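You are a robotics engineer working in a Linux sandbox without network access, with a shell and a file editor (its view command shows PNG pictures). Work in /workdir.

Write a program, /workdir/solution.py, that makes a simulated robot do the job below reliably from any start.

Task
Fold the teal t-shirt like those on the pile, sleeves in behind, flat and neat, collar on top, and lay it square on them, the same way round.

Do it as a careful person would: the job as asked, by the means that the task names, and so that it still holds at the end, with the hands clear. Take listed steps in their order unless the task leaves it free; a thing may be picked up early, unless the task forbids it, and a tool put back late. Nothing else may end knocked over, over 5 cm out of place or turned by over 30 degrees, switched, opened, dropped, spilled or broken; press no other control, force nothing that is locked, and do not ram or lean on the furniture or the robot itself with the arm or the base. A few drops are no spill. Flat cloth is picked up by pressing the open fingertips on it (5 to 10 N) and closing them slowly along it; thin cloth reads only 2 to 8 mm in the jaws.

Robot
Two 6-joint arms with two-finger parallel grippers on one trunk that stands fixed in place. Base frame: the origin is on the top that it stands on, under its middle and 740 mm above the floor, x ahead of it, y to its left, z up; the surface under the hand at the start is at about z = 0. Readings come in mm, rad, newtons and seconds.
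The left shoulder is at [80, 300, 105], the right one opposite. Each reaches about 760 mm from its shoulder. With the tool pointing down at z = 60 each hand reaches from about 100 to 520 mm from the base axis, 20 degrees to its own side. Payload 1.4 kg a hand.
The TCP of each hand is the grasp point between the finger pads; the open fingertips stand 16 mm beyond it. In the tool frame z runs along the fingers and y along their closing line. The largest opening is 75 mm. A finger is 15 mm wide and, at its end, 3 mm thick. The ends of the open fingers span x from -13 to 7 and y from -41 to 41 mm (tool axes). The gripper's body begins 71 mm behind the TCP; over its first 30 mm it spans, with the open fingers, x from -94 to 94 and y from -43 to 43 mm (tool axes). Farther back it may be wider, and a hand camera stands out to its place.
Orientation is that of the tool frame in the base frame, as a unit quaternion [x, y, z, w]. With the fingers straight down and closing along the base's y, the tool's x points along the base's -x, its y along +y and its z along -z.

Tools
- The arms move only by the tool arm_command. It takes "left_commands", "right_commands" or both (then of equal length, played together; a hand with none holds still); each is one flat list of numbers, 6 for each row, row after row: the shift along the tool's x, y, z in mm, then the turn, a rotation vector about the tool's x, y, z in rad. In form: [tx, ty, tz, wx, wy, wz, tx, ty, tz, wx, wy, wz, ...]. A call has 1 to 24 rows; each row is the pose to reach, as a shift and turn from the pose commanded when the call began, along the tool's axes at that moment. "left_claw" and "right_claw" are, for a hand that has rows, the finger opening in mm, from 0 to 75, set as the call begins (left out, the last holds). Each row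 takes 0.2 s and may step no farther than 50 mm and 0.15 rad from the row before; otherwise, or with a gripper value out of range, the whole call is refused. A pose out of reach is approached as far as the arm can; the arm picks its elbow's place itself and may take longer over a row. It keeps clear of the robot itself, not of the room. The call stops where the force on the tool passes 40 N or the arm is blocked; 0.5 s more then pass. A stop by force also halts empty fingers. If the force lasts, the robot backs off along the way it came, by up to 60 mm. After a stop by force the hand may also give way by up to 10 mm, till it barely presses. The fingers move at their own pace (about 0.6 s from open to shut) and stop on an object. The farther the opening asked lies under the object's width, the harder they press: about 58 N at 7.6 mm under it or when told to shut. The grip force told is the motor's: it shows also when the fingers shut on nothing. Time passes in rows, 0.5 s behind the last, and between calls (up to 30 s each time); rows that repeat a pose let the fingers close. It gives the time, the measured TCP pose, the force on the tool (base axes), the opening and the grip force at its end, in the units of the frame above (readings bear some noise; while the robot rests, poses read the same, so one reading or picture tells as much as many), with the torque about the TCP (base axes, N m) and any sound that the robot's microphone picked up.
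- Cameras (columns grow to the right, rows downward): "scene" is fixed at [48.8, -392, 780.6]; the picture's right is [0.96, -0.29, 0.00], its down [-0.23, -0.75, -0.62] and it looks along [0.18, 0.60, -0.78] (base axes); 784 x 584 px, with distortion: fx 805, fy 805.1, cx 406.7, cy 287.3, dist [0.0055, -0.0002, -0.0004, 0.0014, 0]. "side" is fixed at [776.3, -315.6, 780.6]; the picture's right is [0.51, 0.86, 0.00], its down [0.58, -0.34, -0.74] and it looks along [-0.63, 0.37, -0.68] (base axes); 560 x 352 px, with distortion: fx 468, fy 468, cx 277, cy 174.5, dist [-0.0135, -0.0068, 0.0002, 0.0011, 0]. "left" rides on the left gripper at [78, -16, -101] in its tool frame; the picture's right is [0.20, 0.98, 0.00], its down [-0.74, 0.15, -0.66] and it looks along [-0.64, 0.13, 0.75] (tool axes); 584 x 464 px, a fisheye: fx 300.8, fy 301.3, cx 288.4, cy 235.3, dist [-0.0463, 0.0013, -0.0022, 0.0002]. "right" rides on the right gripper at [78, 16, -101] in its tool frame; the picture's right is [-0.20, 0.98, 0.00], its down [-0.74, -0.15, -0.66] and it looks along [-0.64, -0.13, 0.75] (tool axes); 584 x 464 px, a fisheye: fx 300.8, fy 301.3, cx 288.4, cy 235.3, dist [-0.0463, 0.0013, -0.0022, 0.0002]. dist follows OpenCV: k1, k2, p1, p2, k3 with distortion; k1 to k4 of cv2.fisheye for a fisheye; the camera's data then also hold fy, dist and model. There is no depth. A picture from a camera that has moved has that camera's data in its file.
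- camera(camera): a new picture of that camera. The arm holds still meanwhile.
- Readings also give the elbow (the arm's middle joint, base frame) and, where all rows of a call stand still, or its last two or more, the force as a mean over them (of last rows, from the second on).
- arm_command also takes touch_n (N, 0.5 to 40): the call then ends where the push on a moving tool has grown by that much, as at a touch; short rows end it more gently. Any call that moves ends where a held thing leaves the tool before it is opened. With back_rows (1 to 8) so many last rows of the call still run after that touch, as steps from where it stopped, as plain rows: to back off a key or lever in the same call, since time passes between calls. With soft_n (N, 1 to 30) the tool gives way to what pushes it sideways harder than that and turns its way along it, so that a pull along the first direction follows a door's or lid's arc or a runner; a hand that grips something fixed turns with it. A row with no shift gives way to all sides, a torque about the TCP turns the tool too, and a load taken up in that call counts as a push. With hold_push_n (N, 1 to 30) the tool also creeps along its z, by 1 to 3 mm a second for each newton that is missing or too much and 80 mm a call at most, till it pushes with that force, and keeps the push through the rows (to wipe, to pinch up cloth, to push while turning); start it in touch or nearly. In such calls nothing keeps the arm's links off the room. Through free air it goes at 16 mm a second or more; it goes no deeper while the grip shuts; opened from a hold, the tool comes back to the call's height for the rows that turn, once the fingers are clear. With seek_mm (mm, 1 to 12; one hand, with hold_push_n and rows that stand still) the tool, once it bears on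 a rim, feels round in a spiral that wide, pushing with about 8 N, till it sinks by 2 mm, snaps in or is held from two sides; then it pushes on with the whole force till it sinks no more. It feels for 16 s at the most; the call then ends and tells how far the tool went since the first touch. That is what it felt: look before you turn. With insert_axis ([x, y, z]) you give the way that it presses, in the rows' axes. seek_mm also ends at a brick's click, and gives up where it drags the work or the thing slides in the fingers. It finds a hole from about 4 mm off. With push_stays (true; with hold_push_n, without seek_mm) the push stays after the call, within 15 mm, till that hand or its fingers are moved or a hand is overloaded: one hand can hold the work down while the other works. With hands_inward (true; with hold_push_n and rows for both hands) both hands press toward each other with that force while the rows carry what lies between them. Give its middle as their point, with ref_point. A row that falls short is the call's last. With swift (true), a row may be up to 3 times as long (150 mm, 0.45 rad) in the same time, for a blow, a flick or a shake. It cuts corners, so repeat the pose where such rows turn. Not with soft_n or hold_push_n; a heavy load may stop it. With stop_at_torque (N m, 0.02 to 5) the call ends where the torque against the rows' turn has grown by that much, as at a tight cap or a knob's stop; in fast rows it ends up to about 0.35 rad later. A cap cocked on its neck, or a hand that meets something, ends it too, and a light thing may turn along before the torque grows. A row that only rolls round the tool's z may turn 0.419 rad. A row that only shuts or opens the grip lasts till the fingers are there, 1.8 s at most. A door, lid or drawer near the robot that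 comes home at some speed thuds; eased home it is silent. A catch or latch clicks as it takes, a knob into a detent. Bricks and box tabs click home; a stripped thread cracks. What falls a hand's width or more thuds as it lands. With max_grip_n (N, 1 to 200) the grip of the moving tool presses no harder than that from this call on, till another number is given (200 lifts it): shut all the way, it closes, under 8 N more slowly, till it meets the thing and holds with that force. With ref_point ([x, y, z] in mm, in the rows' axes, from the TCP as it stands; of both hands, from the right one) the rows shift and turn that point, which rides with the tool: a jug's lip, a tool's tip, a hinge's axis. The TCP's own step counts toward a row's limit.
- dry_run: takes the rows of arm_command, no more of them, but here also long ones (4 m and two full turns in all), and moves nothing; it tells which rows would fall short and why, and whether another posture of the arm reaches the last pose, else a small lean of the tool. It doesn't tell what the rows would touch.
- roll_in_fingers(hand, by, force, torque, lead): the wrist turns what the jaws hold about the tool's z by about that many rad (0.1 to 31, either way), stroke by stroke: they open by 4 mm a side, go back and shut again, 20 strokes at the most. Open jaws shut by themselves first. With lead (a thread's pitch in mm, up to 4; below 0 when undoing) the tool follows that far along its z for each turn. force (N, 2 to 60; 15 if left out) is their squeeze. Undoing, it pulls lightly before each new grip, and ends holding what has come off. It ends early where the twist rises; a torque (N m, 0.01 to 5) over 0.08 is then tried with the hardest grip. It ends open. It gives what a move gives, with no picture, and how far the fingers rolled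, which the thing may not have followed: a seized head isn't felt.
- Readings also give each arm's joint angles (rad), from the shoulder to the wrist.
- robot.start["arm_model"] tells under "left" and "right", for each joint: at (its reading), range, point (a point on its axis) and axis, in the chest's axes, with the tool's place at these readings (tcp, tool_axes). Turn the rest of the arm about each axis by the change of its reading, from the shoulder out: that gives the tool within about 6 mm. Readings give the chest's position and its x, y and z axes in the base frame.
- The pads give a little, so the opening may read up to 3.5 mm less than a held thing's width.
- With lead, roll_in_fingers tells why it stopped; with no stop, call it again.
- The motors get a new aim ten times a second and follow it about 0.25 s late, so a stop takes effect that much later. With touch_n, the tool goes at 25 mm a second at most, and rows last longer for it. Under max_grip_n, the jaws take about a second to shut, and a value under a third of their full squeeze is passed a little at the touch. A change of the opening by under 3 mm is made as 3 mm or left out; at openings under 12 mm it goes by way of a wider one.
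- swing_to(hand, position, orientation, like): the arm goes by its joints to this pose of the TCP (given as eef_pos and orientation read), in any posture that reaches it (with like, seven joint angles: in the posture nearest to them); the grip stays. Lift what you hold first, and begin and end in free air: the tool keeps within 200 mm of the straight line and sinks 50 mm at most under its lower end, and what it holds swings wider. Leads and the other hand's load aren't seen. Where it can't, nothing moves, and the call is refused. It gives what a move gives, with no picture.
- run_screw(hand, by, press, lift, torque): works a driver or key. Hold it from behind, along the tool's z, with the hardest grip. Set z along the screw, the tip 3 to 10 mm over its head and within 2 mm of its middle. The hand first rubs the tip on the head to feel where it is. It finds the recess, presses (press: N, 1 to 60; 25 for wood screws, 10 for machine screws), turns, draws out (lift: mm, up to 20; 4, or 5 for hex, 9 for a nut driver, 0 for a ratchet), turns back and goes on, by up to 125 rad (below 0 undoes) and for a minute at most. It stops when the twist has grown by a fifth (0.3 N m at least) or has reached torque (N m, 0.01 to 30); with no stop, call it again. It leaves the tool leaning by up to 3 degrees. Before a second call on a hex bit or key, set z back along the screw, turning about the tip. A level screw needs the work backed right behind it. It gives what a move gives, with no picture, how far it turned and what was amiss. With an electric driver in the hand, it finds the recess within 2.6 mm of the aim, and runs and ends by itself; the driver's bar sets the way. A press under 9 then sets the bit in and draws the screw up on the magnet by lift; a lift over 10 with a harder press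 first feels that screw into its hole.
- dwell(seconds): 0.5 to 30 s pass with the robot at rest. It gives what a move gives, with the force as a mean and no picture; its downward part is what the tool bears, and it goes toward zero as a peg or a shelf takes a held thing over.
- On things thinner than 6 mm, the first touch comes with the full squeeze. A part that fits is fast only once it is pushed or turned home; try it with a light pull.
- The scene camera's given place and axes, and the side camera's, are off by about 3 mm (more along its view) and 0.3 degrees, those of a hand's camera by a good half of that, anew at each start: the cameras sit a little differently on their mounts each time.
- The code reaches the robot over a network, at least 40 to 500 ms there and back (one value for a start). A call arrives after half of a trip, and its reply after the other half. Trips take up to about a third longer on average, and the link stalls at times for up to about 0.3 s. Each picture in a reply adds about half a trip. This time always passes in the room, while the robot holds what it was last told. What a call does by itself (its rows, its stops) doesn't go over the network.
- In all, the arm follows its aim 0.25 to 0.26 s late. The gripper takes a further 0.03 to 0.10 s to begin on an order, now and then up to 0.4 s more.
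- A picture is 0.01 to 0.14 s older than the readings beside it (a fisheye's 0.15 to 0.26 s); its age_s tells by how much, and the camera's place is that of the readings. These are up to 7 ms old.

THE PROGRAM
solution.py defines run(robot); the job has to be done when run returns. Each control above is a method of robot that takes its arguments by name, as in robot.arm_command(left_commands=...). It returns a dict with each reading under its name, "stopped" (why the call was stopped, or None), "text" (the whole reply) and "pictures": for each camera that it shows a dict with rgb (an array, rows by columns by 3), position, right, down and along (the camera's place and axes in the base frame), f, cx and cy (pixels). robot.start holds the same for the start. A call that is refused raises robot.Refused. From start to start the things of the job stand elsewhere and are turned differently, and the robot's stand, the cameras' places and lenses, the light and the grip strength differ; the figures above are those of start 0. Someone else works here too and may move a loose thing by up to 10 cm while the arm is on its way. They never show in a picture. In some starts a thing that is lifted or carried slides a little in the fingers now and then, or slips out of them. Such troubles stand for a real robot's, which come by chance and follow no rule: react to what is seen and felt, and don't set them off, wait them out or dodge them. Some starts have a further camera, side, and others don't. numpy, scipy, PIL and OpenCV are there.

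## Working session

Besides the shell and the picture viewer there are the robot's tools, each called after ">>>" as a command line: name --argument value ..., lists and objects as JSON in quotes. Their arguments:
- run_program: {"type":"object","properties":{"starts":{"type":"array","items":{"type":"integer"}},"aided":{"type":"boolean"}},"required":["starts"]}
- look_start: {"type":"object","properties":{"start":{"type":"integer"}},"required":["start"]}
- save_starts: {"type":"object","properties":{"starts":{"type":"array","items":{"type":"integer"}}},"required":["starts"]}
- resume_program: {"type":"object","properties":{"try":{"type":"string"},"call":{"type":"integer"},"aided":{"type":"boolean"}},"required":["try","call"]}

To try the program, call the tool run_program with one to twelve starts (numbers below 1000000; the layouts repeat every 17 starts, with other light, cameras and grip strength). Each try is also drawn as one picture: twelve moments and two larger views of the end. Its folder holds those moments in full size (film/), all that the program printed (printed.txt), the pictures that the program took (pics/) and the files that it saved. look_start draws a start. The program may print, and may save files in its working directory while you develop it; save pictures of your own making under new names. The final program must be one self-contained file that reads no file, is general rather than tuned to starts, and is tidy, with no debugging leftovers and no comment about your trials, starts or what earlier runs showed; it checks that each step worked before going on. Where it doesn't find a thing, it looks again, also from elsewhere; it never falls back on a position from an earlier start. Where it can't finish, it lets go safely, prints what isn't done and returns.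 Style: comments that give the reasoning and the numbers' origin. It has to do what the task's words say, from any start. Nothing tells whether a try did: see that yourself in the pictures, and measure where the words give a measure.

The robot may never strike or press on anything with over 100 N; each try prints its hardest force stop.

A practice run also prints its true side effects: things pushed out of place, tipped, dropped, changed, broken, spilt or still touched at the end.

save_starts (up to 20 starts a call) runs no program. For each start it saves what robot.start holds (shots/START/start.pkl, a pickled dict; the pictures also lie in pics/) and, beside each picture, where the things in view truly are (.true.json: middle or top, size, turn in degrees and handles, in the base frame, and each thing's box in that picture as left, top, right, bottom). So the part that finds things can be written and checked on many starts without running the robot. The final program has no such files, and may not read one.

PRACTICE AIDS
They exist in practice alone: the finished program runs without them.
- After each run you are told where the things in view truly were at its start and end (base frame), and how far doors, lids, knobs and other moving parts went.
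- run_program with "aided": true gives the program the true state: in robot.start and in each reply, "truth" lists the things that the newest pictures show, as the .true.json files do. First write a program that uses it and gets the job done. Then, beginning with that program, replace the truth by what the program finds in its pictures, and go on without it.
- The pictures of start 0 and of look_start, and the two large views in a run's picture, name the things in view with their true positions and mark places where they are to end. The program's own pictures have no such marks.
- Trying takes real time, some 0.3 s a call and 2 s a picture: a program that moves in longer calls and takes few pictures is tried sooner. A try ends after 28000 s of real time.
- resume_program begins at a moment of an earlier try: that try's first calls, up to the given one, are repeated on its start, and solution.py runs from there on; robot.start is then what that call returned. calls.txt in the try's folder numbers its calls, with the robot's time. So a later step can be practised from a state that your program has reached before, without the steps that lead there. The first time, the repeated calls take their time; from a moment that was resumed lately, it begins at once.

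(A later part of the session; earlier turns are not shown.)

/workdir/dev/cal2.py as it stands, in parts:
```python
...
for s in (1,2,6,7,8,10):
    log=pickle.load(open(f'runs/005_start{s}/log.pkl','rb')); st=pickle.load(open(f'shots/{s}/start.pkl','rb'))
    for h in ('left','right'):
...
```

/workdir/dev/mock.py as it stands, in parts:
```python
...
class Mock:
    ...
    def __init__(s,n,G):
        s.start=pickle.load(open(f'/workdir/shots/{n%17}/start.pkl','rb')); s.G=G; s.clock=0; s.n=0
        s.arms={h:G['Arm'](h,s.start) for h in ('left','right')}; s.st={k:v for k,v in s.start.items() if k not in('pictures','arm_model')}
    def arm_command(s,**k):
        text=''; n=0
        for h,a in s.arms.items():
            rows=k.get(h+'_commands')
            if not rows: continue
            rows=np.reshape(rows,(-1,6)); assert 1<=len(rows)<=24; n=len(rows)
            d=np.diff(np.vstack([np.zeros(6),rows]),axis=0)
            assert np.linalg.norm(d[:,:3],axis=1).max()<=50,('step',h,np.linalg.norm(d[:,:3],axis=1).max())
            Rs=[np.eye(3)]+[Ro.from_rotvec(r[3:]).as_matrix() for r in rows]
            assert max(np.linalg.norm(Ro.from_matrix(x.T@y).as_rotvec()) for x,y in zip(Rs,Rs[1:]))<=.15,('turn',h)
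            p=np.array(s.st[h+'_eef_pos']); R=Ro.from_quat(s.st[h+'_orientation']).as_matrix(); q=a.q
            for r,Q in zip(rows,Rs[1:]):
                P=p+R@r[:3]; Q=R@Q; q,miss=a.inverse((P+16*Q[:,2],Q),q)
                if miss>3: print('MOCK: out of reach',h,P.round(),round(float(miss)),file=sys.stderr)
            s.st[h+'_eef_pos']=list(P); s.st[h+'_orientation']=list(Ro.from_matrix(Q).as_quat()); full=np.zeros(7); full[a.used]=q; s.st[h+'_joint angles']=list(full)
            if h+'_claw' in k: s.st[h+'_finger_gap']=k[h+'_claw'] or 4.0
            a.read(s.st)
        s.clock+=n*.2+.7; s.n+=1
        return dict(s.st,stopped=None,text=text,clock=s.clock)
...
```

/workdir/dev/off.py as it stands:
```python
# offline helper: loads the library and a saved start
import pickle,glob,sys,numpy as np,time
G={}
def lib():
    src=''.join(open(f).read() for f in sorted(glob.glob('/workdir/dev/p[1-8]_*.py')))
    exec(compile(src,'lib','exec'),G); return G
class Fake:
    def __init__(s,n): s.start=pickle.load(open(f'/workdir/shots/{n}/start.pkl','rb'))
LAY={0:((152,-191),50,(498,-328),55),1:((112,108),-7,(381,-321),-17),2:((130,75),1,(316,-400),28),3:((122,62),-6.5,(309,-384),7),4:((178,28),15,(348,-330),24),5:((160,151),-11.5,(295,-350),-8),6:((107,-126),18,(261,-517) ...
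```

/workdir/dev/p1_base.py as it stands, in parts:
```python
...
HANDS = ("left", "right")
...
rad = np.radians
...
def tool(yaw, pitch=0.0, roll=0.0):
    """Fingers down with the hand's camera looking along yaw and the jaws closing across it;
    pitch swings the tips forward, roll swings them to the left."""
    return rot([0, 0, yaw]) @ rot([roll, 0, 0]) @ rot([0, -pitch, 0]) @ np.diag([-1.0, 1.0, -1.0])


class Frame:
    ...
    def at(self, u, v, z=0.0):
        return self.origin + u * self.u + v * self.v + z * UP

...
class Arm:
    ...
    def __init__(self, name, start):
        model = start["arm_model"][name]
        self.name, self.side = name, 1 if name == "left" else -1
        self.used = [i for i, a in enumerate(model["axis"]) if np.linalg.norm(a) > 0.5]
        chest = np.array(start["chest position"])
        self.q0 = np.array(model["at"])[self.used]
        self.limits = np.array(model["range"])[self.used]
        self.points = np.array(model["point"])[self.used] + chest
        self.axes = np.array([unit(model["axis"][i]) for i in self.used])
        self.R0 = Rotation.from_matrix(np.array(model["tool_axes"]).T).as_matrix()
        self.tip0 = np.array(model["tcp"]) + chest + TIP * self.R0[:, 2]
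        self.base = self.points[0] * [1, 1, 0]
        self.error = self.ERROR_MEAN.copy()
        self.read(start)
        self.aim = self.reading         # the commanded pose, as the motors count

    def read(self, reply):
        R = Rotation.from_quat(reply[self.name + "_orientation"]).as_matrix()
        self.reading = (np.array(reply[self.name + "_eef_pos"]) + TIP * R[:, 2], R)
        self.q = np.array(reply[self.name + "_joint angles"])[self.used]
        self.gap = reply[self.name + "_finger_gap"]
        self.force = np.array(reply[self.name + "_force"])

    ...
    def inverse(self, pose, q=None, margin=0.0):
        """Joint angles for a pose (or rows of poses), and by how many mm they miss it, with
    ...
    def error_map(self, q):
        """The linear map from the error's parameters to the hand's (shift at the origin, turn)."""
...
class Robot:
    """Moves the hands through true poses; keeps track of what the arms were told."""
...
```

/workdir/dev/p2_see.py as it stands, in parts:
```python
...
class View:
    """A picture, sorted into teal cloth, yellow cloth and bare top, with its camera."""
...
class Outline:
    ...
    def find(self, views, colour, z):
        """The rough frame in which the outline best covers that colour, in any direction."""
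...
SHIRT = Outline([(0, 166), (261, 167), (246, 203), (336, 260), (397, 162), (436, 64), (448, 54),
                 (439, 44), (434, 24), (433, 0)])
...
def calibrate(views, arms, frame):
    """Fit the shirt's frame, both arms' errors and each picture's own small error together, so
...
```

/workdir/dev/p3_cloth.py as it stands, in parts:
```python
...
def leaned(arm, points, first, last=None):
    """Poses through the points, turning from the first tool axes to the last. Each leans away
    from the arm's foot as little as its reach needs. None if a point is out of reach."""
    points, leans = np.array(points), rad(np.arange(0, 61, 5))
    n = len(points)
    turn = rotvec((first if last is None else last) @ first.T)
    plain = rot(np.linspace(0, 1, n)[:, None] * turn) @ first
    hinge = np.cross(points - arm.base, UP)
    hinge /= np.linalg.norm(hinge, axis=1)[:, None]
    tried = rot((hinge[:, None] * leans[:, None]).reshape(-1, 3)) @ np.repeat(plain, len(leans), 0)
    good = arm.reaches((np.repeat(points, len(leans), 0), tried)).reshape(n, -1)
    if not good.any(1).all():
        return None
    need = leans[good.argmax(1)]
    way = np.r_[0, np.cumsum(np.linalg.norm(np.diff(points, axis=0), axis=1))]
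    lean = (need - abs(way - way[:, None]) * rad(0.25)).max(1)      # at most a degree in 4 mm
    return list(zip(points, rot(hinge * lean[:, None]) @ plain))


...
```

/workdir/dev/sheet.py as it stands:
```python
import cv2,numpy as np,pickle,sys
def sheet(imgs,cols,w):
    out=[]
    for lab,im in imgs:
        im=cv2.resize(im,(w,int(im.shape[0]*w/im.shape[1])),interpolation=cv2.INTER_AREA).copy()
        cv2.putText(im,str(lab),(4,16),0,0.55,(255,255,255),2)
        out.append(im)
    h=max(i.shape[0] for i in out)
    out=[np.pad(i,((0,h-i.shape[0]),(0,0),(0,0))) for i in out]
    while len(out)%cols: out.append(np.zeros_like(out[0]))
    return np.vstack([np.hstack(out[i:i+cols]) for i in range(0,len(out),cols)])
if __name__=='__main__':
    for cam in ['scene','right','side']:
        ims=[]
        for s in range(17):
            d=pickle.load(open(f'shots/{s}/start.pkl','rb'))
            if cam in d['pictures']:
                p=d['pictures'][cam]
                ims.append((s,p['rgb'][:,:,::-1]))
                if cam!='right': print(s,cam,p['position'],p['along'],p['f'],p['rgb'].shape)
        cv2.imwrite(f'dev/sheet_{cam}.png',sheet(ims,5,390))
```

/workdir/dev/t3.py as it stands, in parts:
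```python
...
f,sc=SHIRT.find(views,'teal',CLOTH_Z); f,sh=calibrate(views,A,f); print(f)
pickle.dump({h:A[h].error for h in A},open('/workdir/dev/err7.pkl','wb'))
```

View /workdir/dev/v1.png

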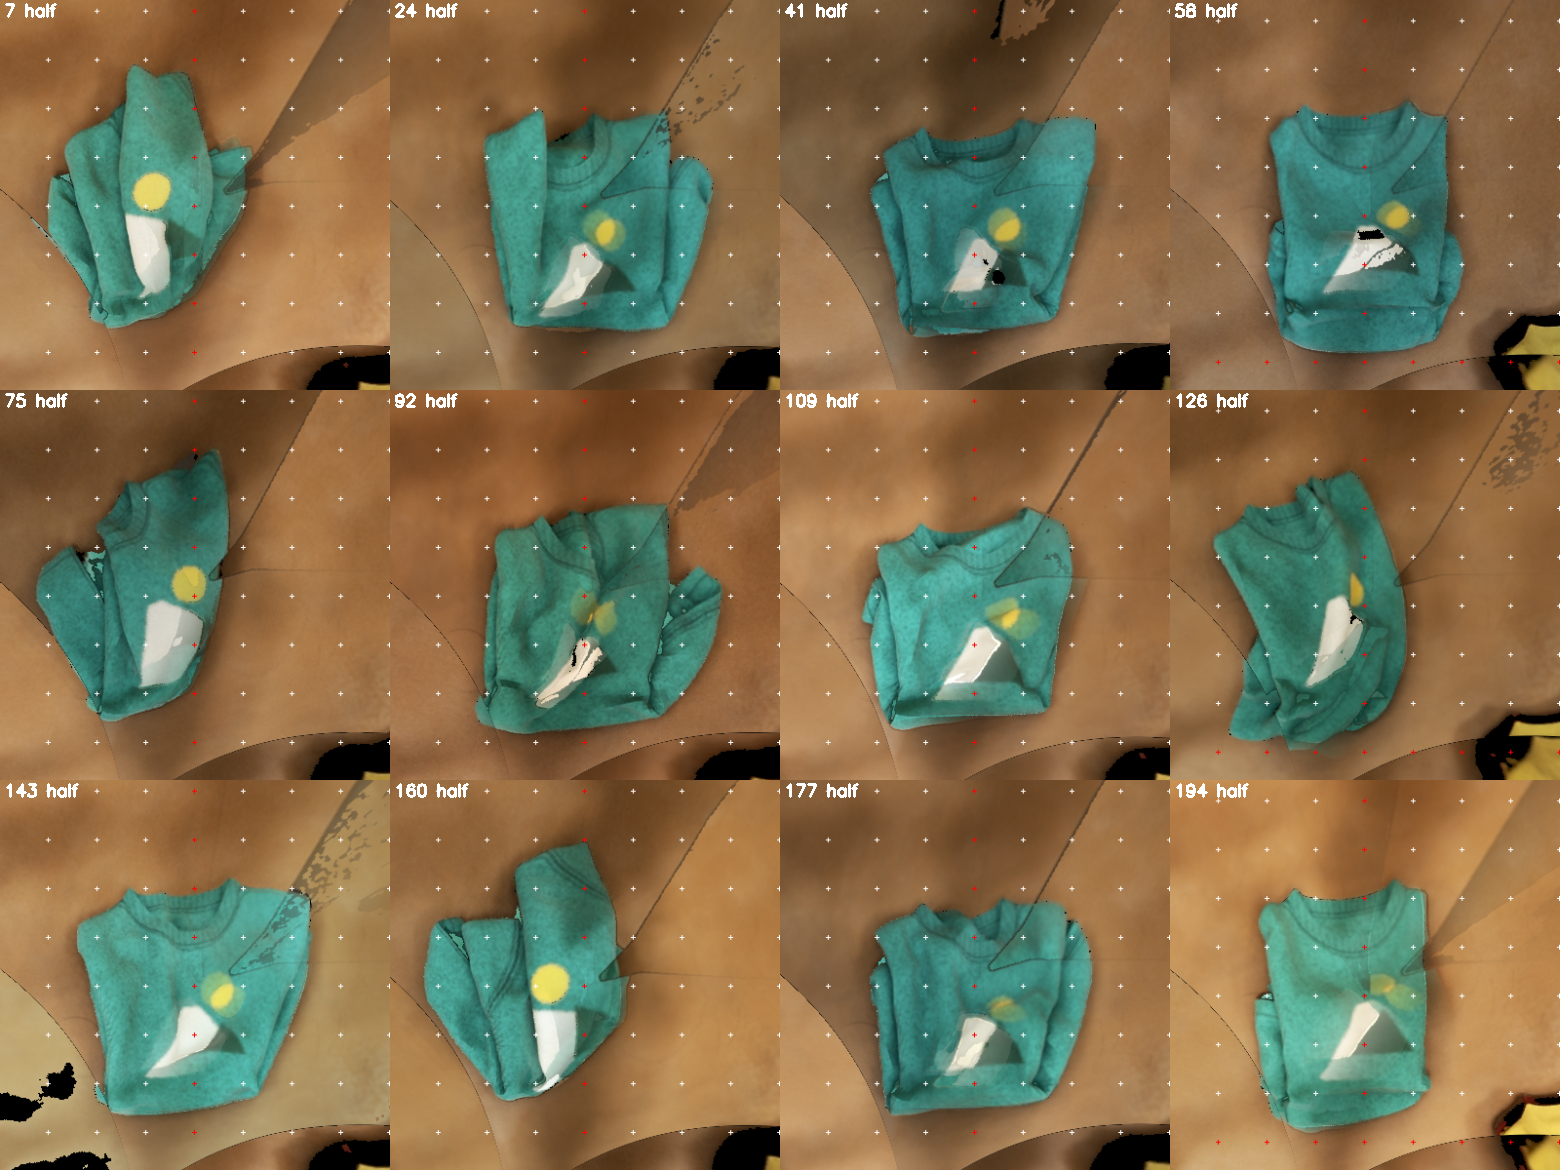

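View /workdir/dev/v.png

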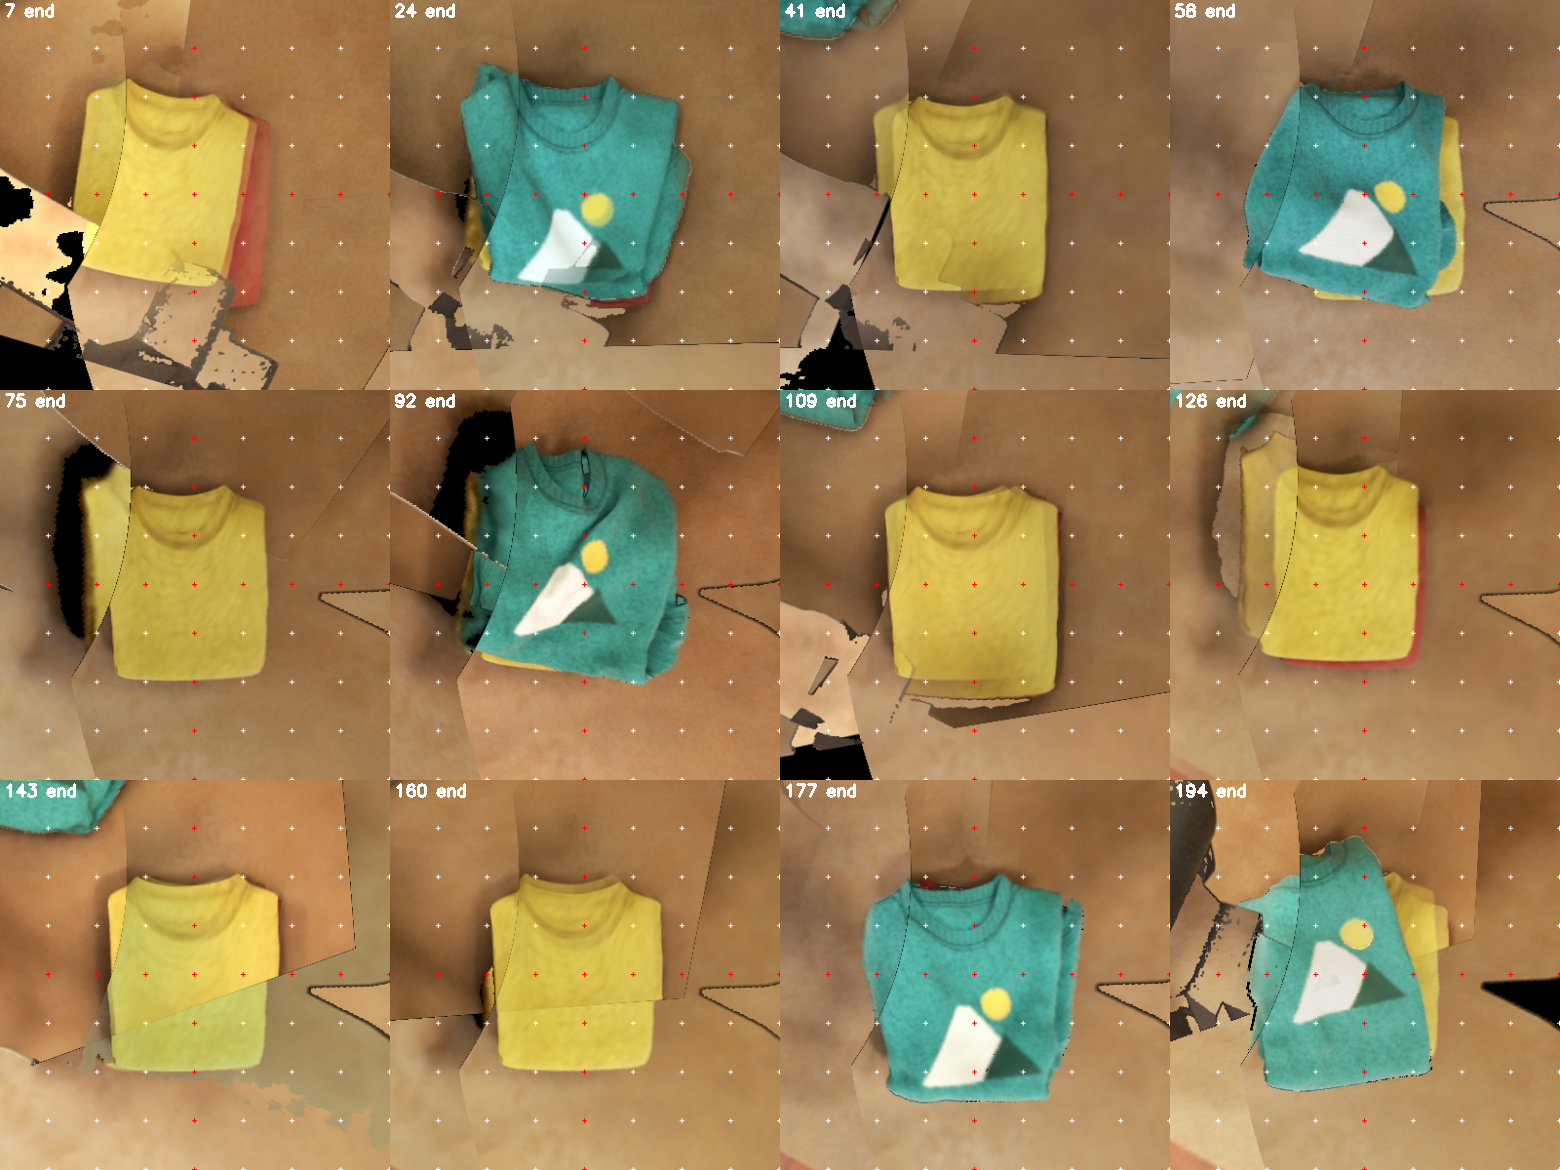

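```bash
cd /workdir/dev; for s in 7 75 143 41 177; do echo "== $s"; grep -E "^  (press|shut) " ../runs/008_start$s/log.txt | sed -n 9,12p | cut -c1-150; done; for s in 7 24 58 177; do echo "== $s";  grep -E "^  (low|in|shut|mid|end) r" ../runs/008_start$s/log.txt | tail -5 | cut -c1-150; done; python3 - <<'E'
import glob,cv2,sys,os
from sheet import sheet
it=[]
for s in (24,58,177):
    d=f'/workdir/runs/008_start{s}/pics/'
    fs=sorted(glob.glob(d+'*scene.png')); gs=sorted(glob.glob(d+'*side.png'))
    it+=[(str(s)+os.path.basename(f),cv2.imread(f)) for f in (fs[-3],fs[-2],gs[-3],gs[-2])]
cv2.imwrite('v.png',sheet(it,4,420))
E
```

```text
== 7
  press l t 51.1 tip [321.5  87.8   8.7] lag [ 16.8 -13.3  24. ] [-3.5 -4.4  0.5] F [-0.6 -0.4  9.7] gap 45.5 0.0
  press r t 51.1 tip [430.4  24.7   3.9] lag [ 4.2 13.6 29.6] [ 4.  -1.8 -0.2] F [-2.5 -1.7  6.9] gap 44.4 0.1
  shut l t 53.4 tip [323.8  85.2   8.7] lag [ 19.1 -16.   24.1] [-3.9 -4.9  0.3] F [-0.9 -0.2  7.2] gap 4.1 53.7
  shut r t 53.4 tip [432.2  23.3   4.1] lag [ 6.  12.2 29.8] [ 3.8 -2.4  0.1] F [1.  0.2 8.4] gap 0.0 40.0
== 75
  press l t 41.2 tip [319.2  94.9   8.5] lag [ 15.6 -13.8  23.6] [-3.8 -4.4 -0. ] F [-3.   3.6  7. ] gap 44.8 0.0
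  press r t 41.2 tip [428.9  31.1   6.6] lag [ 4.7 14.1 30. ] [ 4.4 -1.7 -0.2] F [-2.  -0.7  7.1] gap 44.6 0.1
  shut l t 47.2 tip [322.1  94.2   8.5] lag [ 18.5 -14.4  23.7] [-4.  -4.6  0.4] F [-1.1  0.4  6.1] gap 6.8 19.6
  shut r t 47.2 tip [419.6  26.1   6.4] lag [-4.7  9.1 29.6] [ 3.2  0.5 -0.1] F [-3.3 -2.1  7.2] gap 0.0 40.9
== 143
  press l t 47.5 tip [314.   84.3   8.7] lag [ 15.9 -13.4  23.4] [-3.6 -4.1  0.6] F [-1.3  0.6  9.4] gap 44.5 0.0
  press r t 47.5 tip [425.8  24.6   5.7] lag [ 4.7 13.5 30.6] [ 4.4 -1.7 -0.2] F [5.4 2.7 8.2] gap 45.4 0.0
  shut l t 53.6 tip [315.9  82.4   8.7] lag [ 17.9 -15.2  23.5] [-3.9 -4.5  0.4] F [-0.8 -0.1  6.6] gap 6.5 16.5
  shut r t 53.6 tip [416.   19.3   5. ] lag [-5.2  8.2 29.8] [ 3.2  0.7 -0.6] F [ 0.2 -0.2  9.6] gap 1.9 55.9
== 41
  press l t 49.0 tip [313.5  94.3   8.3] lag [ 15.6 -14.5  23.2] [-3.6 -4.4  0. ] F [-1.7  2.3  7.5] gap 70.0 0.0
  press r t 49.0 tip [414.3  39.9   7.6] lag [ 5.2 14.6 30.3] [ 4.2 -1.6 -0.2] F [-7.5 -4.1  8.8] gap 69.6 0.1
  shut l t 52.3 tip [315.8  90.    9. ] lag [ 17.8 -18.8  24.2] [-4.2 -5.  -0.1] F [-0.3  0.2  6. ] gap 6.6 30.9
  shut r t 52.3 tip [406.8  35.8   7.4] lag [-2.4 10.5 29.8] [ 3.6  0.6 -0.5] F [-0.6 -0.1  9.6] gap 3.1 55.8
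== 177
  press l t 52.0 tip [318.6  89.3   8.3] lag [ 15.8 -13.6  23.1] [-3.6 -4.1  0.4] F [-3.   1.5  9.1] gap 69.6 0.1
  press r t 52.0 tip [421.   37.    8.1] lag [ 5.9 13.2 30.7] [ 4.5 -1.5 -0.5] F [3.5 3.  7.7] gap 69.6 0.1
  shut l t 58.1 tip [321.3  85.7   9. ] lag [ 18.5 -17.1  24.2] [-4.3 -4.8  0.3] F [-0.5  0.3  6.4] gap 6.7 34.7
  shut r t 58.1 tip [412.3  32.2   7.4] lag [-3.   8.4 29.8] [ 3.   0.6 -0.7] F [-4.1 -1.3  7.6] gap 4.1 15.6
== 7
  low r t 76.6 tip [ 386.  -106.3   29.2] lag [-0.8 -0.2 15.1] [ 0.4  0.5 -1. ] F [-5.5 -0.1  7.5] gap 49.3 0.0
  in r t 78.3 tip [382.3 -73.1  21.4] lag [ 2.1 -6.5  7.3] [-0.2  0.5 -1.3] F [ 4.2 -3.7  4. ] gap 49.6 0.0
  shut r t 80.3 tip [380.9 -68.2  15.1] lag [ 0.8 -1.5  1.1] [ 0.1  0.3 -0.5] F [ 0.3 -0.4  0.8] gap 0.0 43.1
  mid r t 85.0 tip [ 405.1 -261.8   59. ] lag [-1.   1.5 -3. ] [0.3 0.8 0.1] F [ 6.1 -1.7  1. ] gap 0.0 43.7
  end r t 88.8 tip [ 466.  -399.    56.2] lag [ 0.   1.8 -1.8] [0.3 0.4 0. ] F [10.  -5.1  1.7] gap 0.0 43.1
== 24
  low r t 83.2 tip [ 372.5 -100.7   26.5] lag [ 1.   0.5 12.4] [ 0.3 -0.1 -0.6] F [-2.8 -2.1  4.6] gap 50.0 0.0
  in r t 84.9 tip [371.1 -68.1  22. ] lag [ 5.  -6.6  7.9] [-0.2 -0.4 -1.1] F [ 2.  -3.9  3.5] gap 50.0 0.1
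  shut r t 87.3 tip [367.5 -61.1  18.3] lag [1.5 0.5 4.3] [ 0.5 -0.1 -0.1] F [ 0.5 -0.3  1.8] gap 5.0 56.4
  mid r t 92.3 tip [ 402.7 -257.5   65.6] lag [-3.4  5.9  3.6] [ 1.1  1.8 -0.6] F [ 6.3 -1.4  0.8] gap 4.9 55.7
  end r t 96.4 tip [ 457.9 -387.2   64.7] lag [-8.1 13.8  6.5] [ 2.8  2.9 -0.8] F [1.7 1.1 3.5] gap 4.9 56.5
== 58
  low r t 90.9 tip [ 353.5 -135.7   35.1] lag [ 1.9 -0.2 21. ] [ 0.6 -0.3 -0.9] F [-1.4 -2.8  9.5] gap 49.6 0.1
  in r t 92.5 tip [350.6 -92.6  25.9] lag [ 4.8  3.4 11.8] [ 1.5 -1.7 -0. ] F [0.8 0.1 3.8] gap 49.6 0.1
  shut r t 95.1 tip [348.  -92.   22.4] lag [2.2 4.  8.4] [ 1.5 -0.5 -0.3] F [-0.9  0.1  2. ] gap 4.0 37.3
  mid r t 99.2 tip [ 400.7 -255.3   69.1] lag [-5.5  8.1  7. ] [ 1.7  1.9 -0.7] F [-0.8  1.   2.5] gap 3.8 36.3
  end r t 102.8 tip [ 456.  -386.8   65.4] lag [-10.   14.2   7.1] [ 3.2  2.4 -0.6] F [ 1.9 -0.6  1.4] gap 4.0 37.2
== 177
  shut r t 36.1 tip [196.5 -37.9   7. ] lag [ 2.1  5.4 11.3] [ 1.9 -0.5 -0. ] F [0.6 0.8 6.8] gap 3.7 10.5
  shut r t 58.1 tip [412.3  32.2   7.4] lag [-3.   8.4 29.8] [ 3.   0.6 -0.7] F [-4.1 -1.3  7.6] gap 4.1 15.6
  shut r t 84.1 tip [374.2 -81.1   6.9] lag [ 2.8  7.1 13.9] [ 2.2 -1.1 -0.4] F [-1.   0.1  5.7] gap 1.9 56.2
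  mid r t 89.5 tip [ 412.  -276.5   67.1] lag [-1.2  3.3 -3. ] [ 0.2  0.1 -0.8] F [-4.3  0.5 -0.4] gap 1.9 56.0
  end r t 93.2 tip [ 469.5 -413.1   56.4] lag [-3.7  4.2 -1.8] [ 0.5  0.6 -0.5] F [-11.1   3.3  -2.9] gap 1.9 56.2
```

View /workdir/dev/v.png

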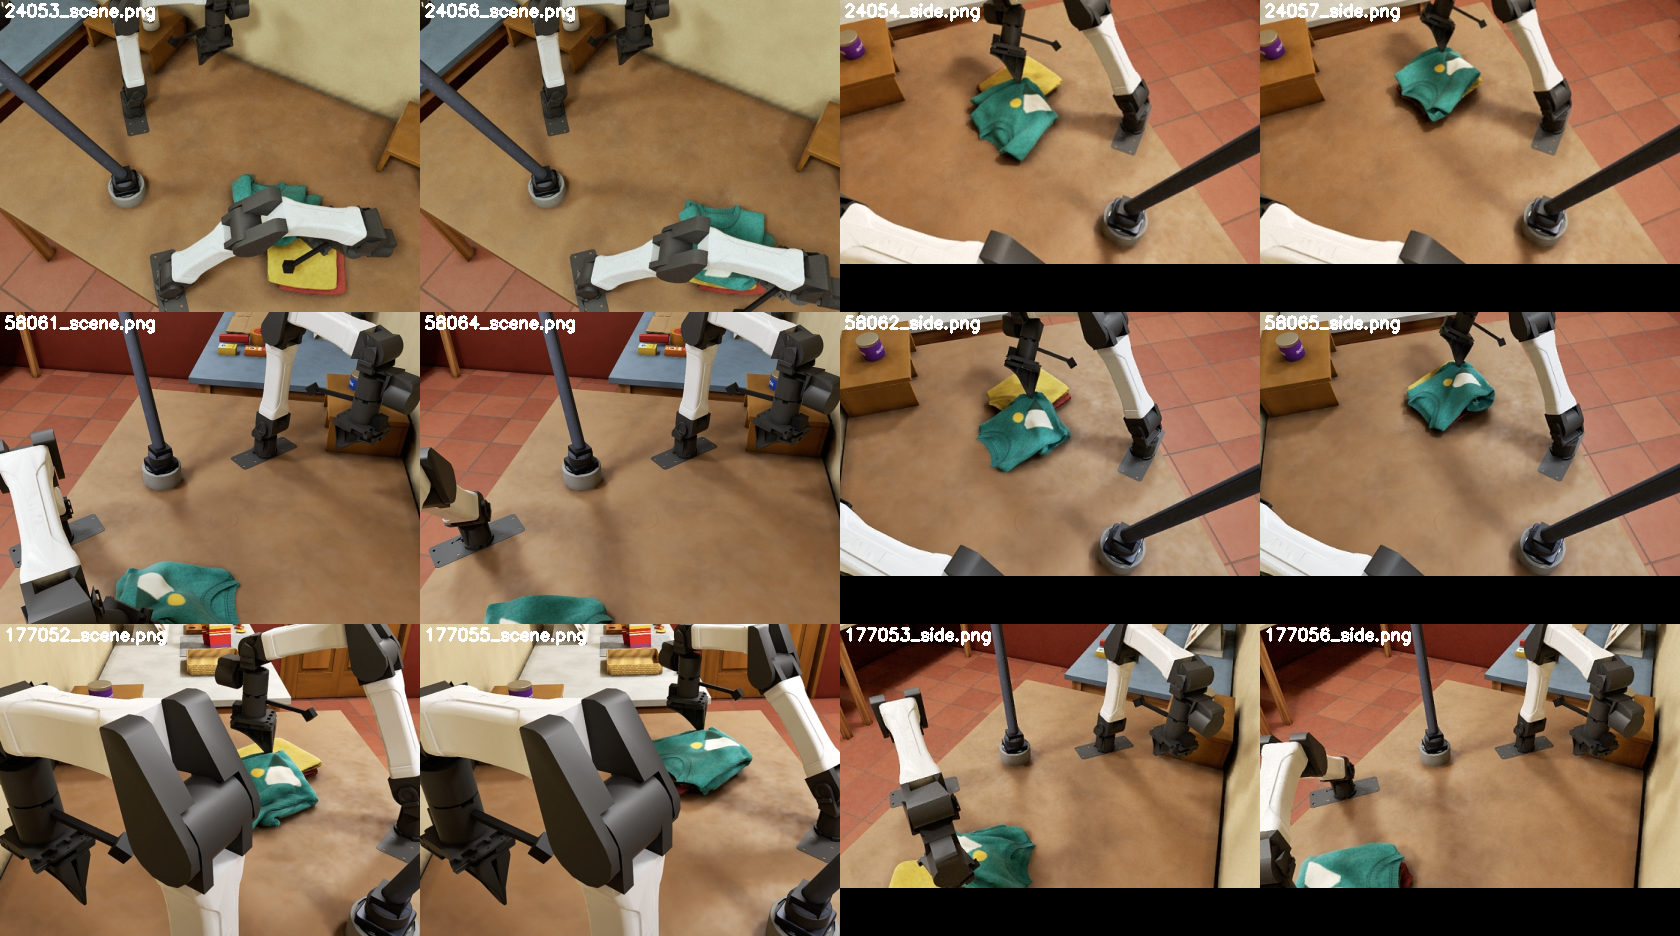

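```bash
cd /workdir/dev; cat > t4.py <<'E'
from off import *
globals().update(lib())
np.set_printoptions(precision=1,suppress=True,linewidth=200)
def load(run,A):
    out=[]
    for d in pickle.load(open(f'/workdir/runs/{run}/log.pkl','rb')):
        h=d['cam']
        if h in A:
            if h+'_eef_pos' not in d: continue
            A[h].read(d)
        v=View(d['pic'],A.get(h)); v.q=A[h].q if h in A else None; out.append(v)
    return out
for s in (7,8,1):
    bot=Robot(Fake(s)); A=bot.arms
    L=pickle.load(open(f'/workdir/runs/005_start{s}/log.pkl','rb'))
    print([k for k in L[3].keys()][:6])
    views=load(f'005_start{s}',A)
    f,_=SHIRT.find(views,'teal',4); f,sh=calibrate(views,A,f); print(s,f)
    for h in HANDS: print(h,np.degrees(A[h].error[:6]),A[h].error[6:9]*1e3,A[h].error[9:])
    for v,x in zip(views,sh):
        if v.arm and x and v.arm.name=='right' and s==7: print(np.degrees(v.q),'own',v.own[:3],np.degrees(v.own[3:]),round(x,2))
E=pickle.load(open('err7.pkl','rb'))
for h in HANDS: print('used',h,np.degrees(E[h][:6]),E[h][6:9]*1e3,E[h][9:])
E
python3 t4.py
```

```text
['stopped', 'text', 'taken', 'truth', 'cam', 'pic']
7 (231, -108, 57.4 deg)
left [ 0.  -1.1  1.1  0.   0.   0. ] [ 2.3 -3.   8. ] [0. 0. 0.]
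right [ 0.  -1.1  1.1  0.   0.   0. ] [ 2.3 -3.   8. ] [0. 0. 0.]
['stopped', 'text', 'taken', 'truth', 'cam', 'pic']
8 (165, 81, 2.2 deg)
left [ 0.  -1.1  1.1  0.   0.   0. ] [ 2.3 -3.   8. ] [0. 0. 0.]
right [ 0.  -1.1  1.1  0.   0.   0. ] [ 2.3 -3.   8. ] [0. 0. 0.]
['stopped', 'text', 'taken', 'truth', 'cam', 'pic']
1 (113, 110, 352.4 deg)
left [ 0.  -1.1  1.1  0.   0.   0. ] [ 2.3 -3.   8. ] [0. 0. 0.]
right [ 0.  -1.1  1.1  0.   0.   0. ] [ 2.3 -3.   8. ] [0. 0. 0.]
used left [ 0.7 -1.8  2.5  2.3  2.6  0.8] [ 1.4 -1.8  7.9] [14.3 -0.6 -1.9]
used right [ 0.2 -0.8  0.8  0.4  0.   1.2] [ 1.7 -3.1  8.1] [4.6 0.8 1.4]
```

```bash
cd /workdir/dev; cat > t4.py <<'E'
from off import *
globals().update(lib())
np.set_printoptions(precision=1,suppress=True,linewidth=200)
def load(run,A,start):
    out=[]; M={}
    for h in A:
        p=start['pictures'][h]; tip,R=A[h].reading; C=np.array([p[k] for k in('right','down','along')]).T
        M[h]=(R.T@(np.array(p['position'])-tip),R.T@C)
    for d in pickle.load(open(f'/workdir/runs/{run}/log.pkl','rb')):
        h=d['cam']; p=d['pic']
        if h in A:
            C=np.array([p[k] for k in('right','down','along')]).T; R=Rotation.from_matrix(C@M[h][1].T).as_matrix(); tip=np.array(p['position'])-R@M[h][0]
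            A[h].q,_=A[h].inverse((tip,R))
        v=View(p,A.get(h)); v.q=A[h].q if h in A else None; out.append(v)
    return out
for s in (7,8,1):
    fk=Fake(s); bot=Robot(fk); A=bot.arms
    views=load(f'005_start{s}',A,fk.start)
    f,_=SHIRT.find(views,'teal',4); f,sh=calibrate(views,A,f); print(s,f)
    for h in HANDS: print(h,np.degrees(A[h].error[:6]),A[h].error[6:9]*1e3,A[h].error[9:])
    for v,x in zip(views,sh):
        if v.arm and x and s==7: print(v.arm.name[0],np.degrees(v.q),'own',v.own[:3],np.degrees(v.own[3:]),round(x,2))
    if s==7:
        E=pickle.load(open('err7.pkl','rb'))
        for h,pose in {'left':(f.at(222,60,8),tool(f.yaw-rad(75),rad(35))),'right':(f.at(222,-60,8),tool(f.yaw+rad(60),rad(35)))}.items():
            q,_=A[h].inverse(pose); e=A[h].error_map(q)@(A[h].error-E[h]); print('diff at half pose',h,np.degrees(q),e[:3]+np.cross(e[3:],pose[0]),'tool axes',np.degrees(pose[1].T@e[3:]))
E
python3 t4.py
```

```text
7 (228, -108, 57.6 deg)
left [ 0.6 -1.7  3.5  2.1  2.3  0.5] [ 1.6 -2.9  6.9] [18.3  0.2  1.2]
right [ 0.4 -0.7  0.8  0.5  0.1  1.4] [ 2.2 -4.   7.1] [ 4.5 -0.6  2. ]
l [-0.4 -9.6 84.1 75.3 89.9  0. ] own [ 0.3 -0.   0.4] [-0.2 -0.1  0.1] 0.99
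r [ 0.2 -9.5 83.8 76.1 90.2  0.5] own [ 0.3 -0.1  0.1] [ 0.1 -0.1 -0.2] 0.99
l [39.8 -4.7 79.3 75.5 90.   0.3] own [ 0.1  0.2 -0.4] [0.2 0.1 0.1] 0.99
l [39.7 17.  57.5 75.  89.8  0.1] own [-0.   0.1 -0.7] [ 0.3  0.2 -0.1] 1.0
l [44.8 15.9 86.9 76.9 89.8 -0.2] own [-0.4  0.5 -0. ] [ 0.1 -0.2 -0.1] 0.81
l [ 50.3  14.2  90.1  76.2  90.1 -39.2] own [-0.4  0.3 -0.6] [0.2 0.1 0. ] 0.83
l [39.8 13.3 91.  76.  90.  39.3] own [-0.5  0.4  0.2] [ 0.1 -0.1  0.1] 0.96
l [ 53.    6.3 113.2  60.9  89.8  43.1] own [ 0.7  1.  -1. ] [ 0.4 -0.1  0.1] 0.76
l [30.1 31.6 78.5 50.  90.3 -0.1] own [ 0.4 -0.2  0.8] [-0.1 -0.   0.1] 0.97
l [ 32.8  29.7  87.4  28.4  91.7 -27.3] own [ 0.3 -0.   1. ] [ 0.  -0.1 -0. ] 0.92
l [29.8 10.6 76.6 73.2 90.1 -0.4] own [ 0.2 -0.5 -0.4] [-0.1  0.  -0.1] 0.99
l [ 30.1 -19.6  84.3  74.9  90.1  -0. ] own [ 0.1 -0.2  0.2] [-0.1 -0.  -0.2] 0.98
l [ 29.9 -10.1 112.5  77.8  89.8 -49.7] own [-0.8 -1.4  0.5] [-0.3 -0.1  0.2] 0.85
l [39.8 -4.7 79.2 75.8 89.8 -0.1] own [ 0.   0.2 -0.4] [ 0.3  0.1 -0.2] 0.98
l [-0.2 -9.4 83.8 75.7 89.8 -0.6] own [ 0.3 -0.4  0.5] [-0.3 -0.2 -0.2] 0.98
r [40.3 -5.1 80.3 75.  90.2  0.6] own [-0.4 -0.2  0.1] [-0.2  0.   0.2] 0.97
r [40.3 16.6 58.6 74.7 90.1  0.3] own [ 0.2  0.6 -0.2] [ 0.1 -0.2  0.2] 0.98
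r [45.3 15.6 87.4 76.6 90.2  0.2] own [0.3 0.2 0.2] [-0.  -0.1 -0.2] 0.75
r [ 50.2  13.6  90.7  75.9  90.1 -39.3] own [-0.3  0.5 -0.4] [ 0.   0.2 -0. ] 0.72
r [39.6 13.4 91.  75.9 90.1 39.3] own [ 0.7  0.5 -0.2] [-0.  -0.2 -0. ] 0.94
r [ 52.8   6.1 113.2  60.9  89.9  42.9] own [ 0.  -0.9  0.1] [-0.2 -0.1 -0.2] 0.81
r [30.1 31.5 78.8 49.7 90.5 -0. ] own [0.2 0.3 0.4] [ 0.1 -0.1  0.1] 0.9
r [ 32.8  29.4  87.8  28.2  92.  -27.1] own [-0.   0.1 -0. ] [ 0. -0. -0.] 0.89
r [30.1 10.8 75.6 73.9 90.4 -0.3] own [-0.4 -0.1 -0.2] [-0.1  0.1  0.2] 0.93
r [ 29.8 -19.1  83.7  75.1  89.9  -0.2] own [-0.  -0.1  0. ] [-0.1 -0.1  0.1] 0.97
r [ 29.5 -10.8 112.9  77.6  89.8 -50.3] own [-0.3 -0.4  0.1] [ 0.   0.3 -0.1] 0.72
r [40.1 -5.3 80.5 75.2 89.9  0.2] own [-0.2 -0.3  0.3] [-0.2 -0.   0.1] 0.97
r [-0.4 -9.2 83.7 75.6 90.  -0.2] own [ 0.2 -0.1  0.1] [ 0.1 -0.1  0. ] 1.0
diff at half pose left [ 44.4  -8.9 141.2  15.7 105.1  22.6] [ 1.4  3.  -1. ] tool axes [0.  0.6 0.3]
diff at half pose right [ 37.8  45.7  65.7  61.5  55.6 -77.6] [-0.4 -0.6 -1.8] tool axes [-0.2  0.1  0.2]
8 (165, 81, 2.3 deg)
left [-0.3 -1.6  2.1  1.8 -0.8 -0.3] [ 2.  -3.   8.7] [11.9 -1.6 -0.3]
right [-0.3 -1.6  2.  -4.3 -0.9 -1.8] [ 2.1 -3.6  4.9] [-13.3   0.9   2.3]
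1 (112, 110, 352.5 deg)
left [ 0.5 -1.7  1.9 -1.1  1.9 -0. ] [ 2.4 -2.3  7. ] [-1.5 -3.4  1.4]
right [-0.1 -2.2  1.8  1.7 -0.1  2.2] [ 2.1 -1.5  9.9] [ 8.   3.1 -2.2]
```

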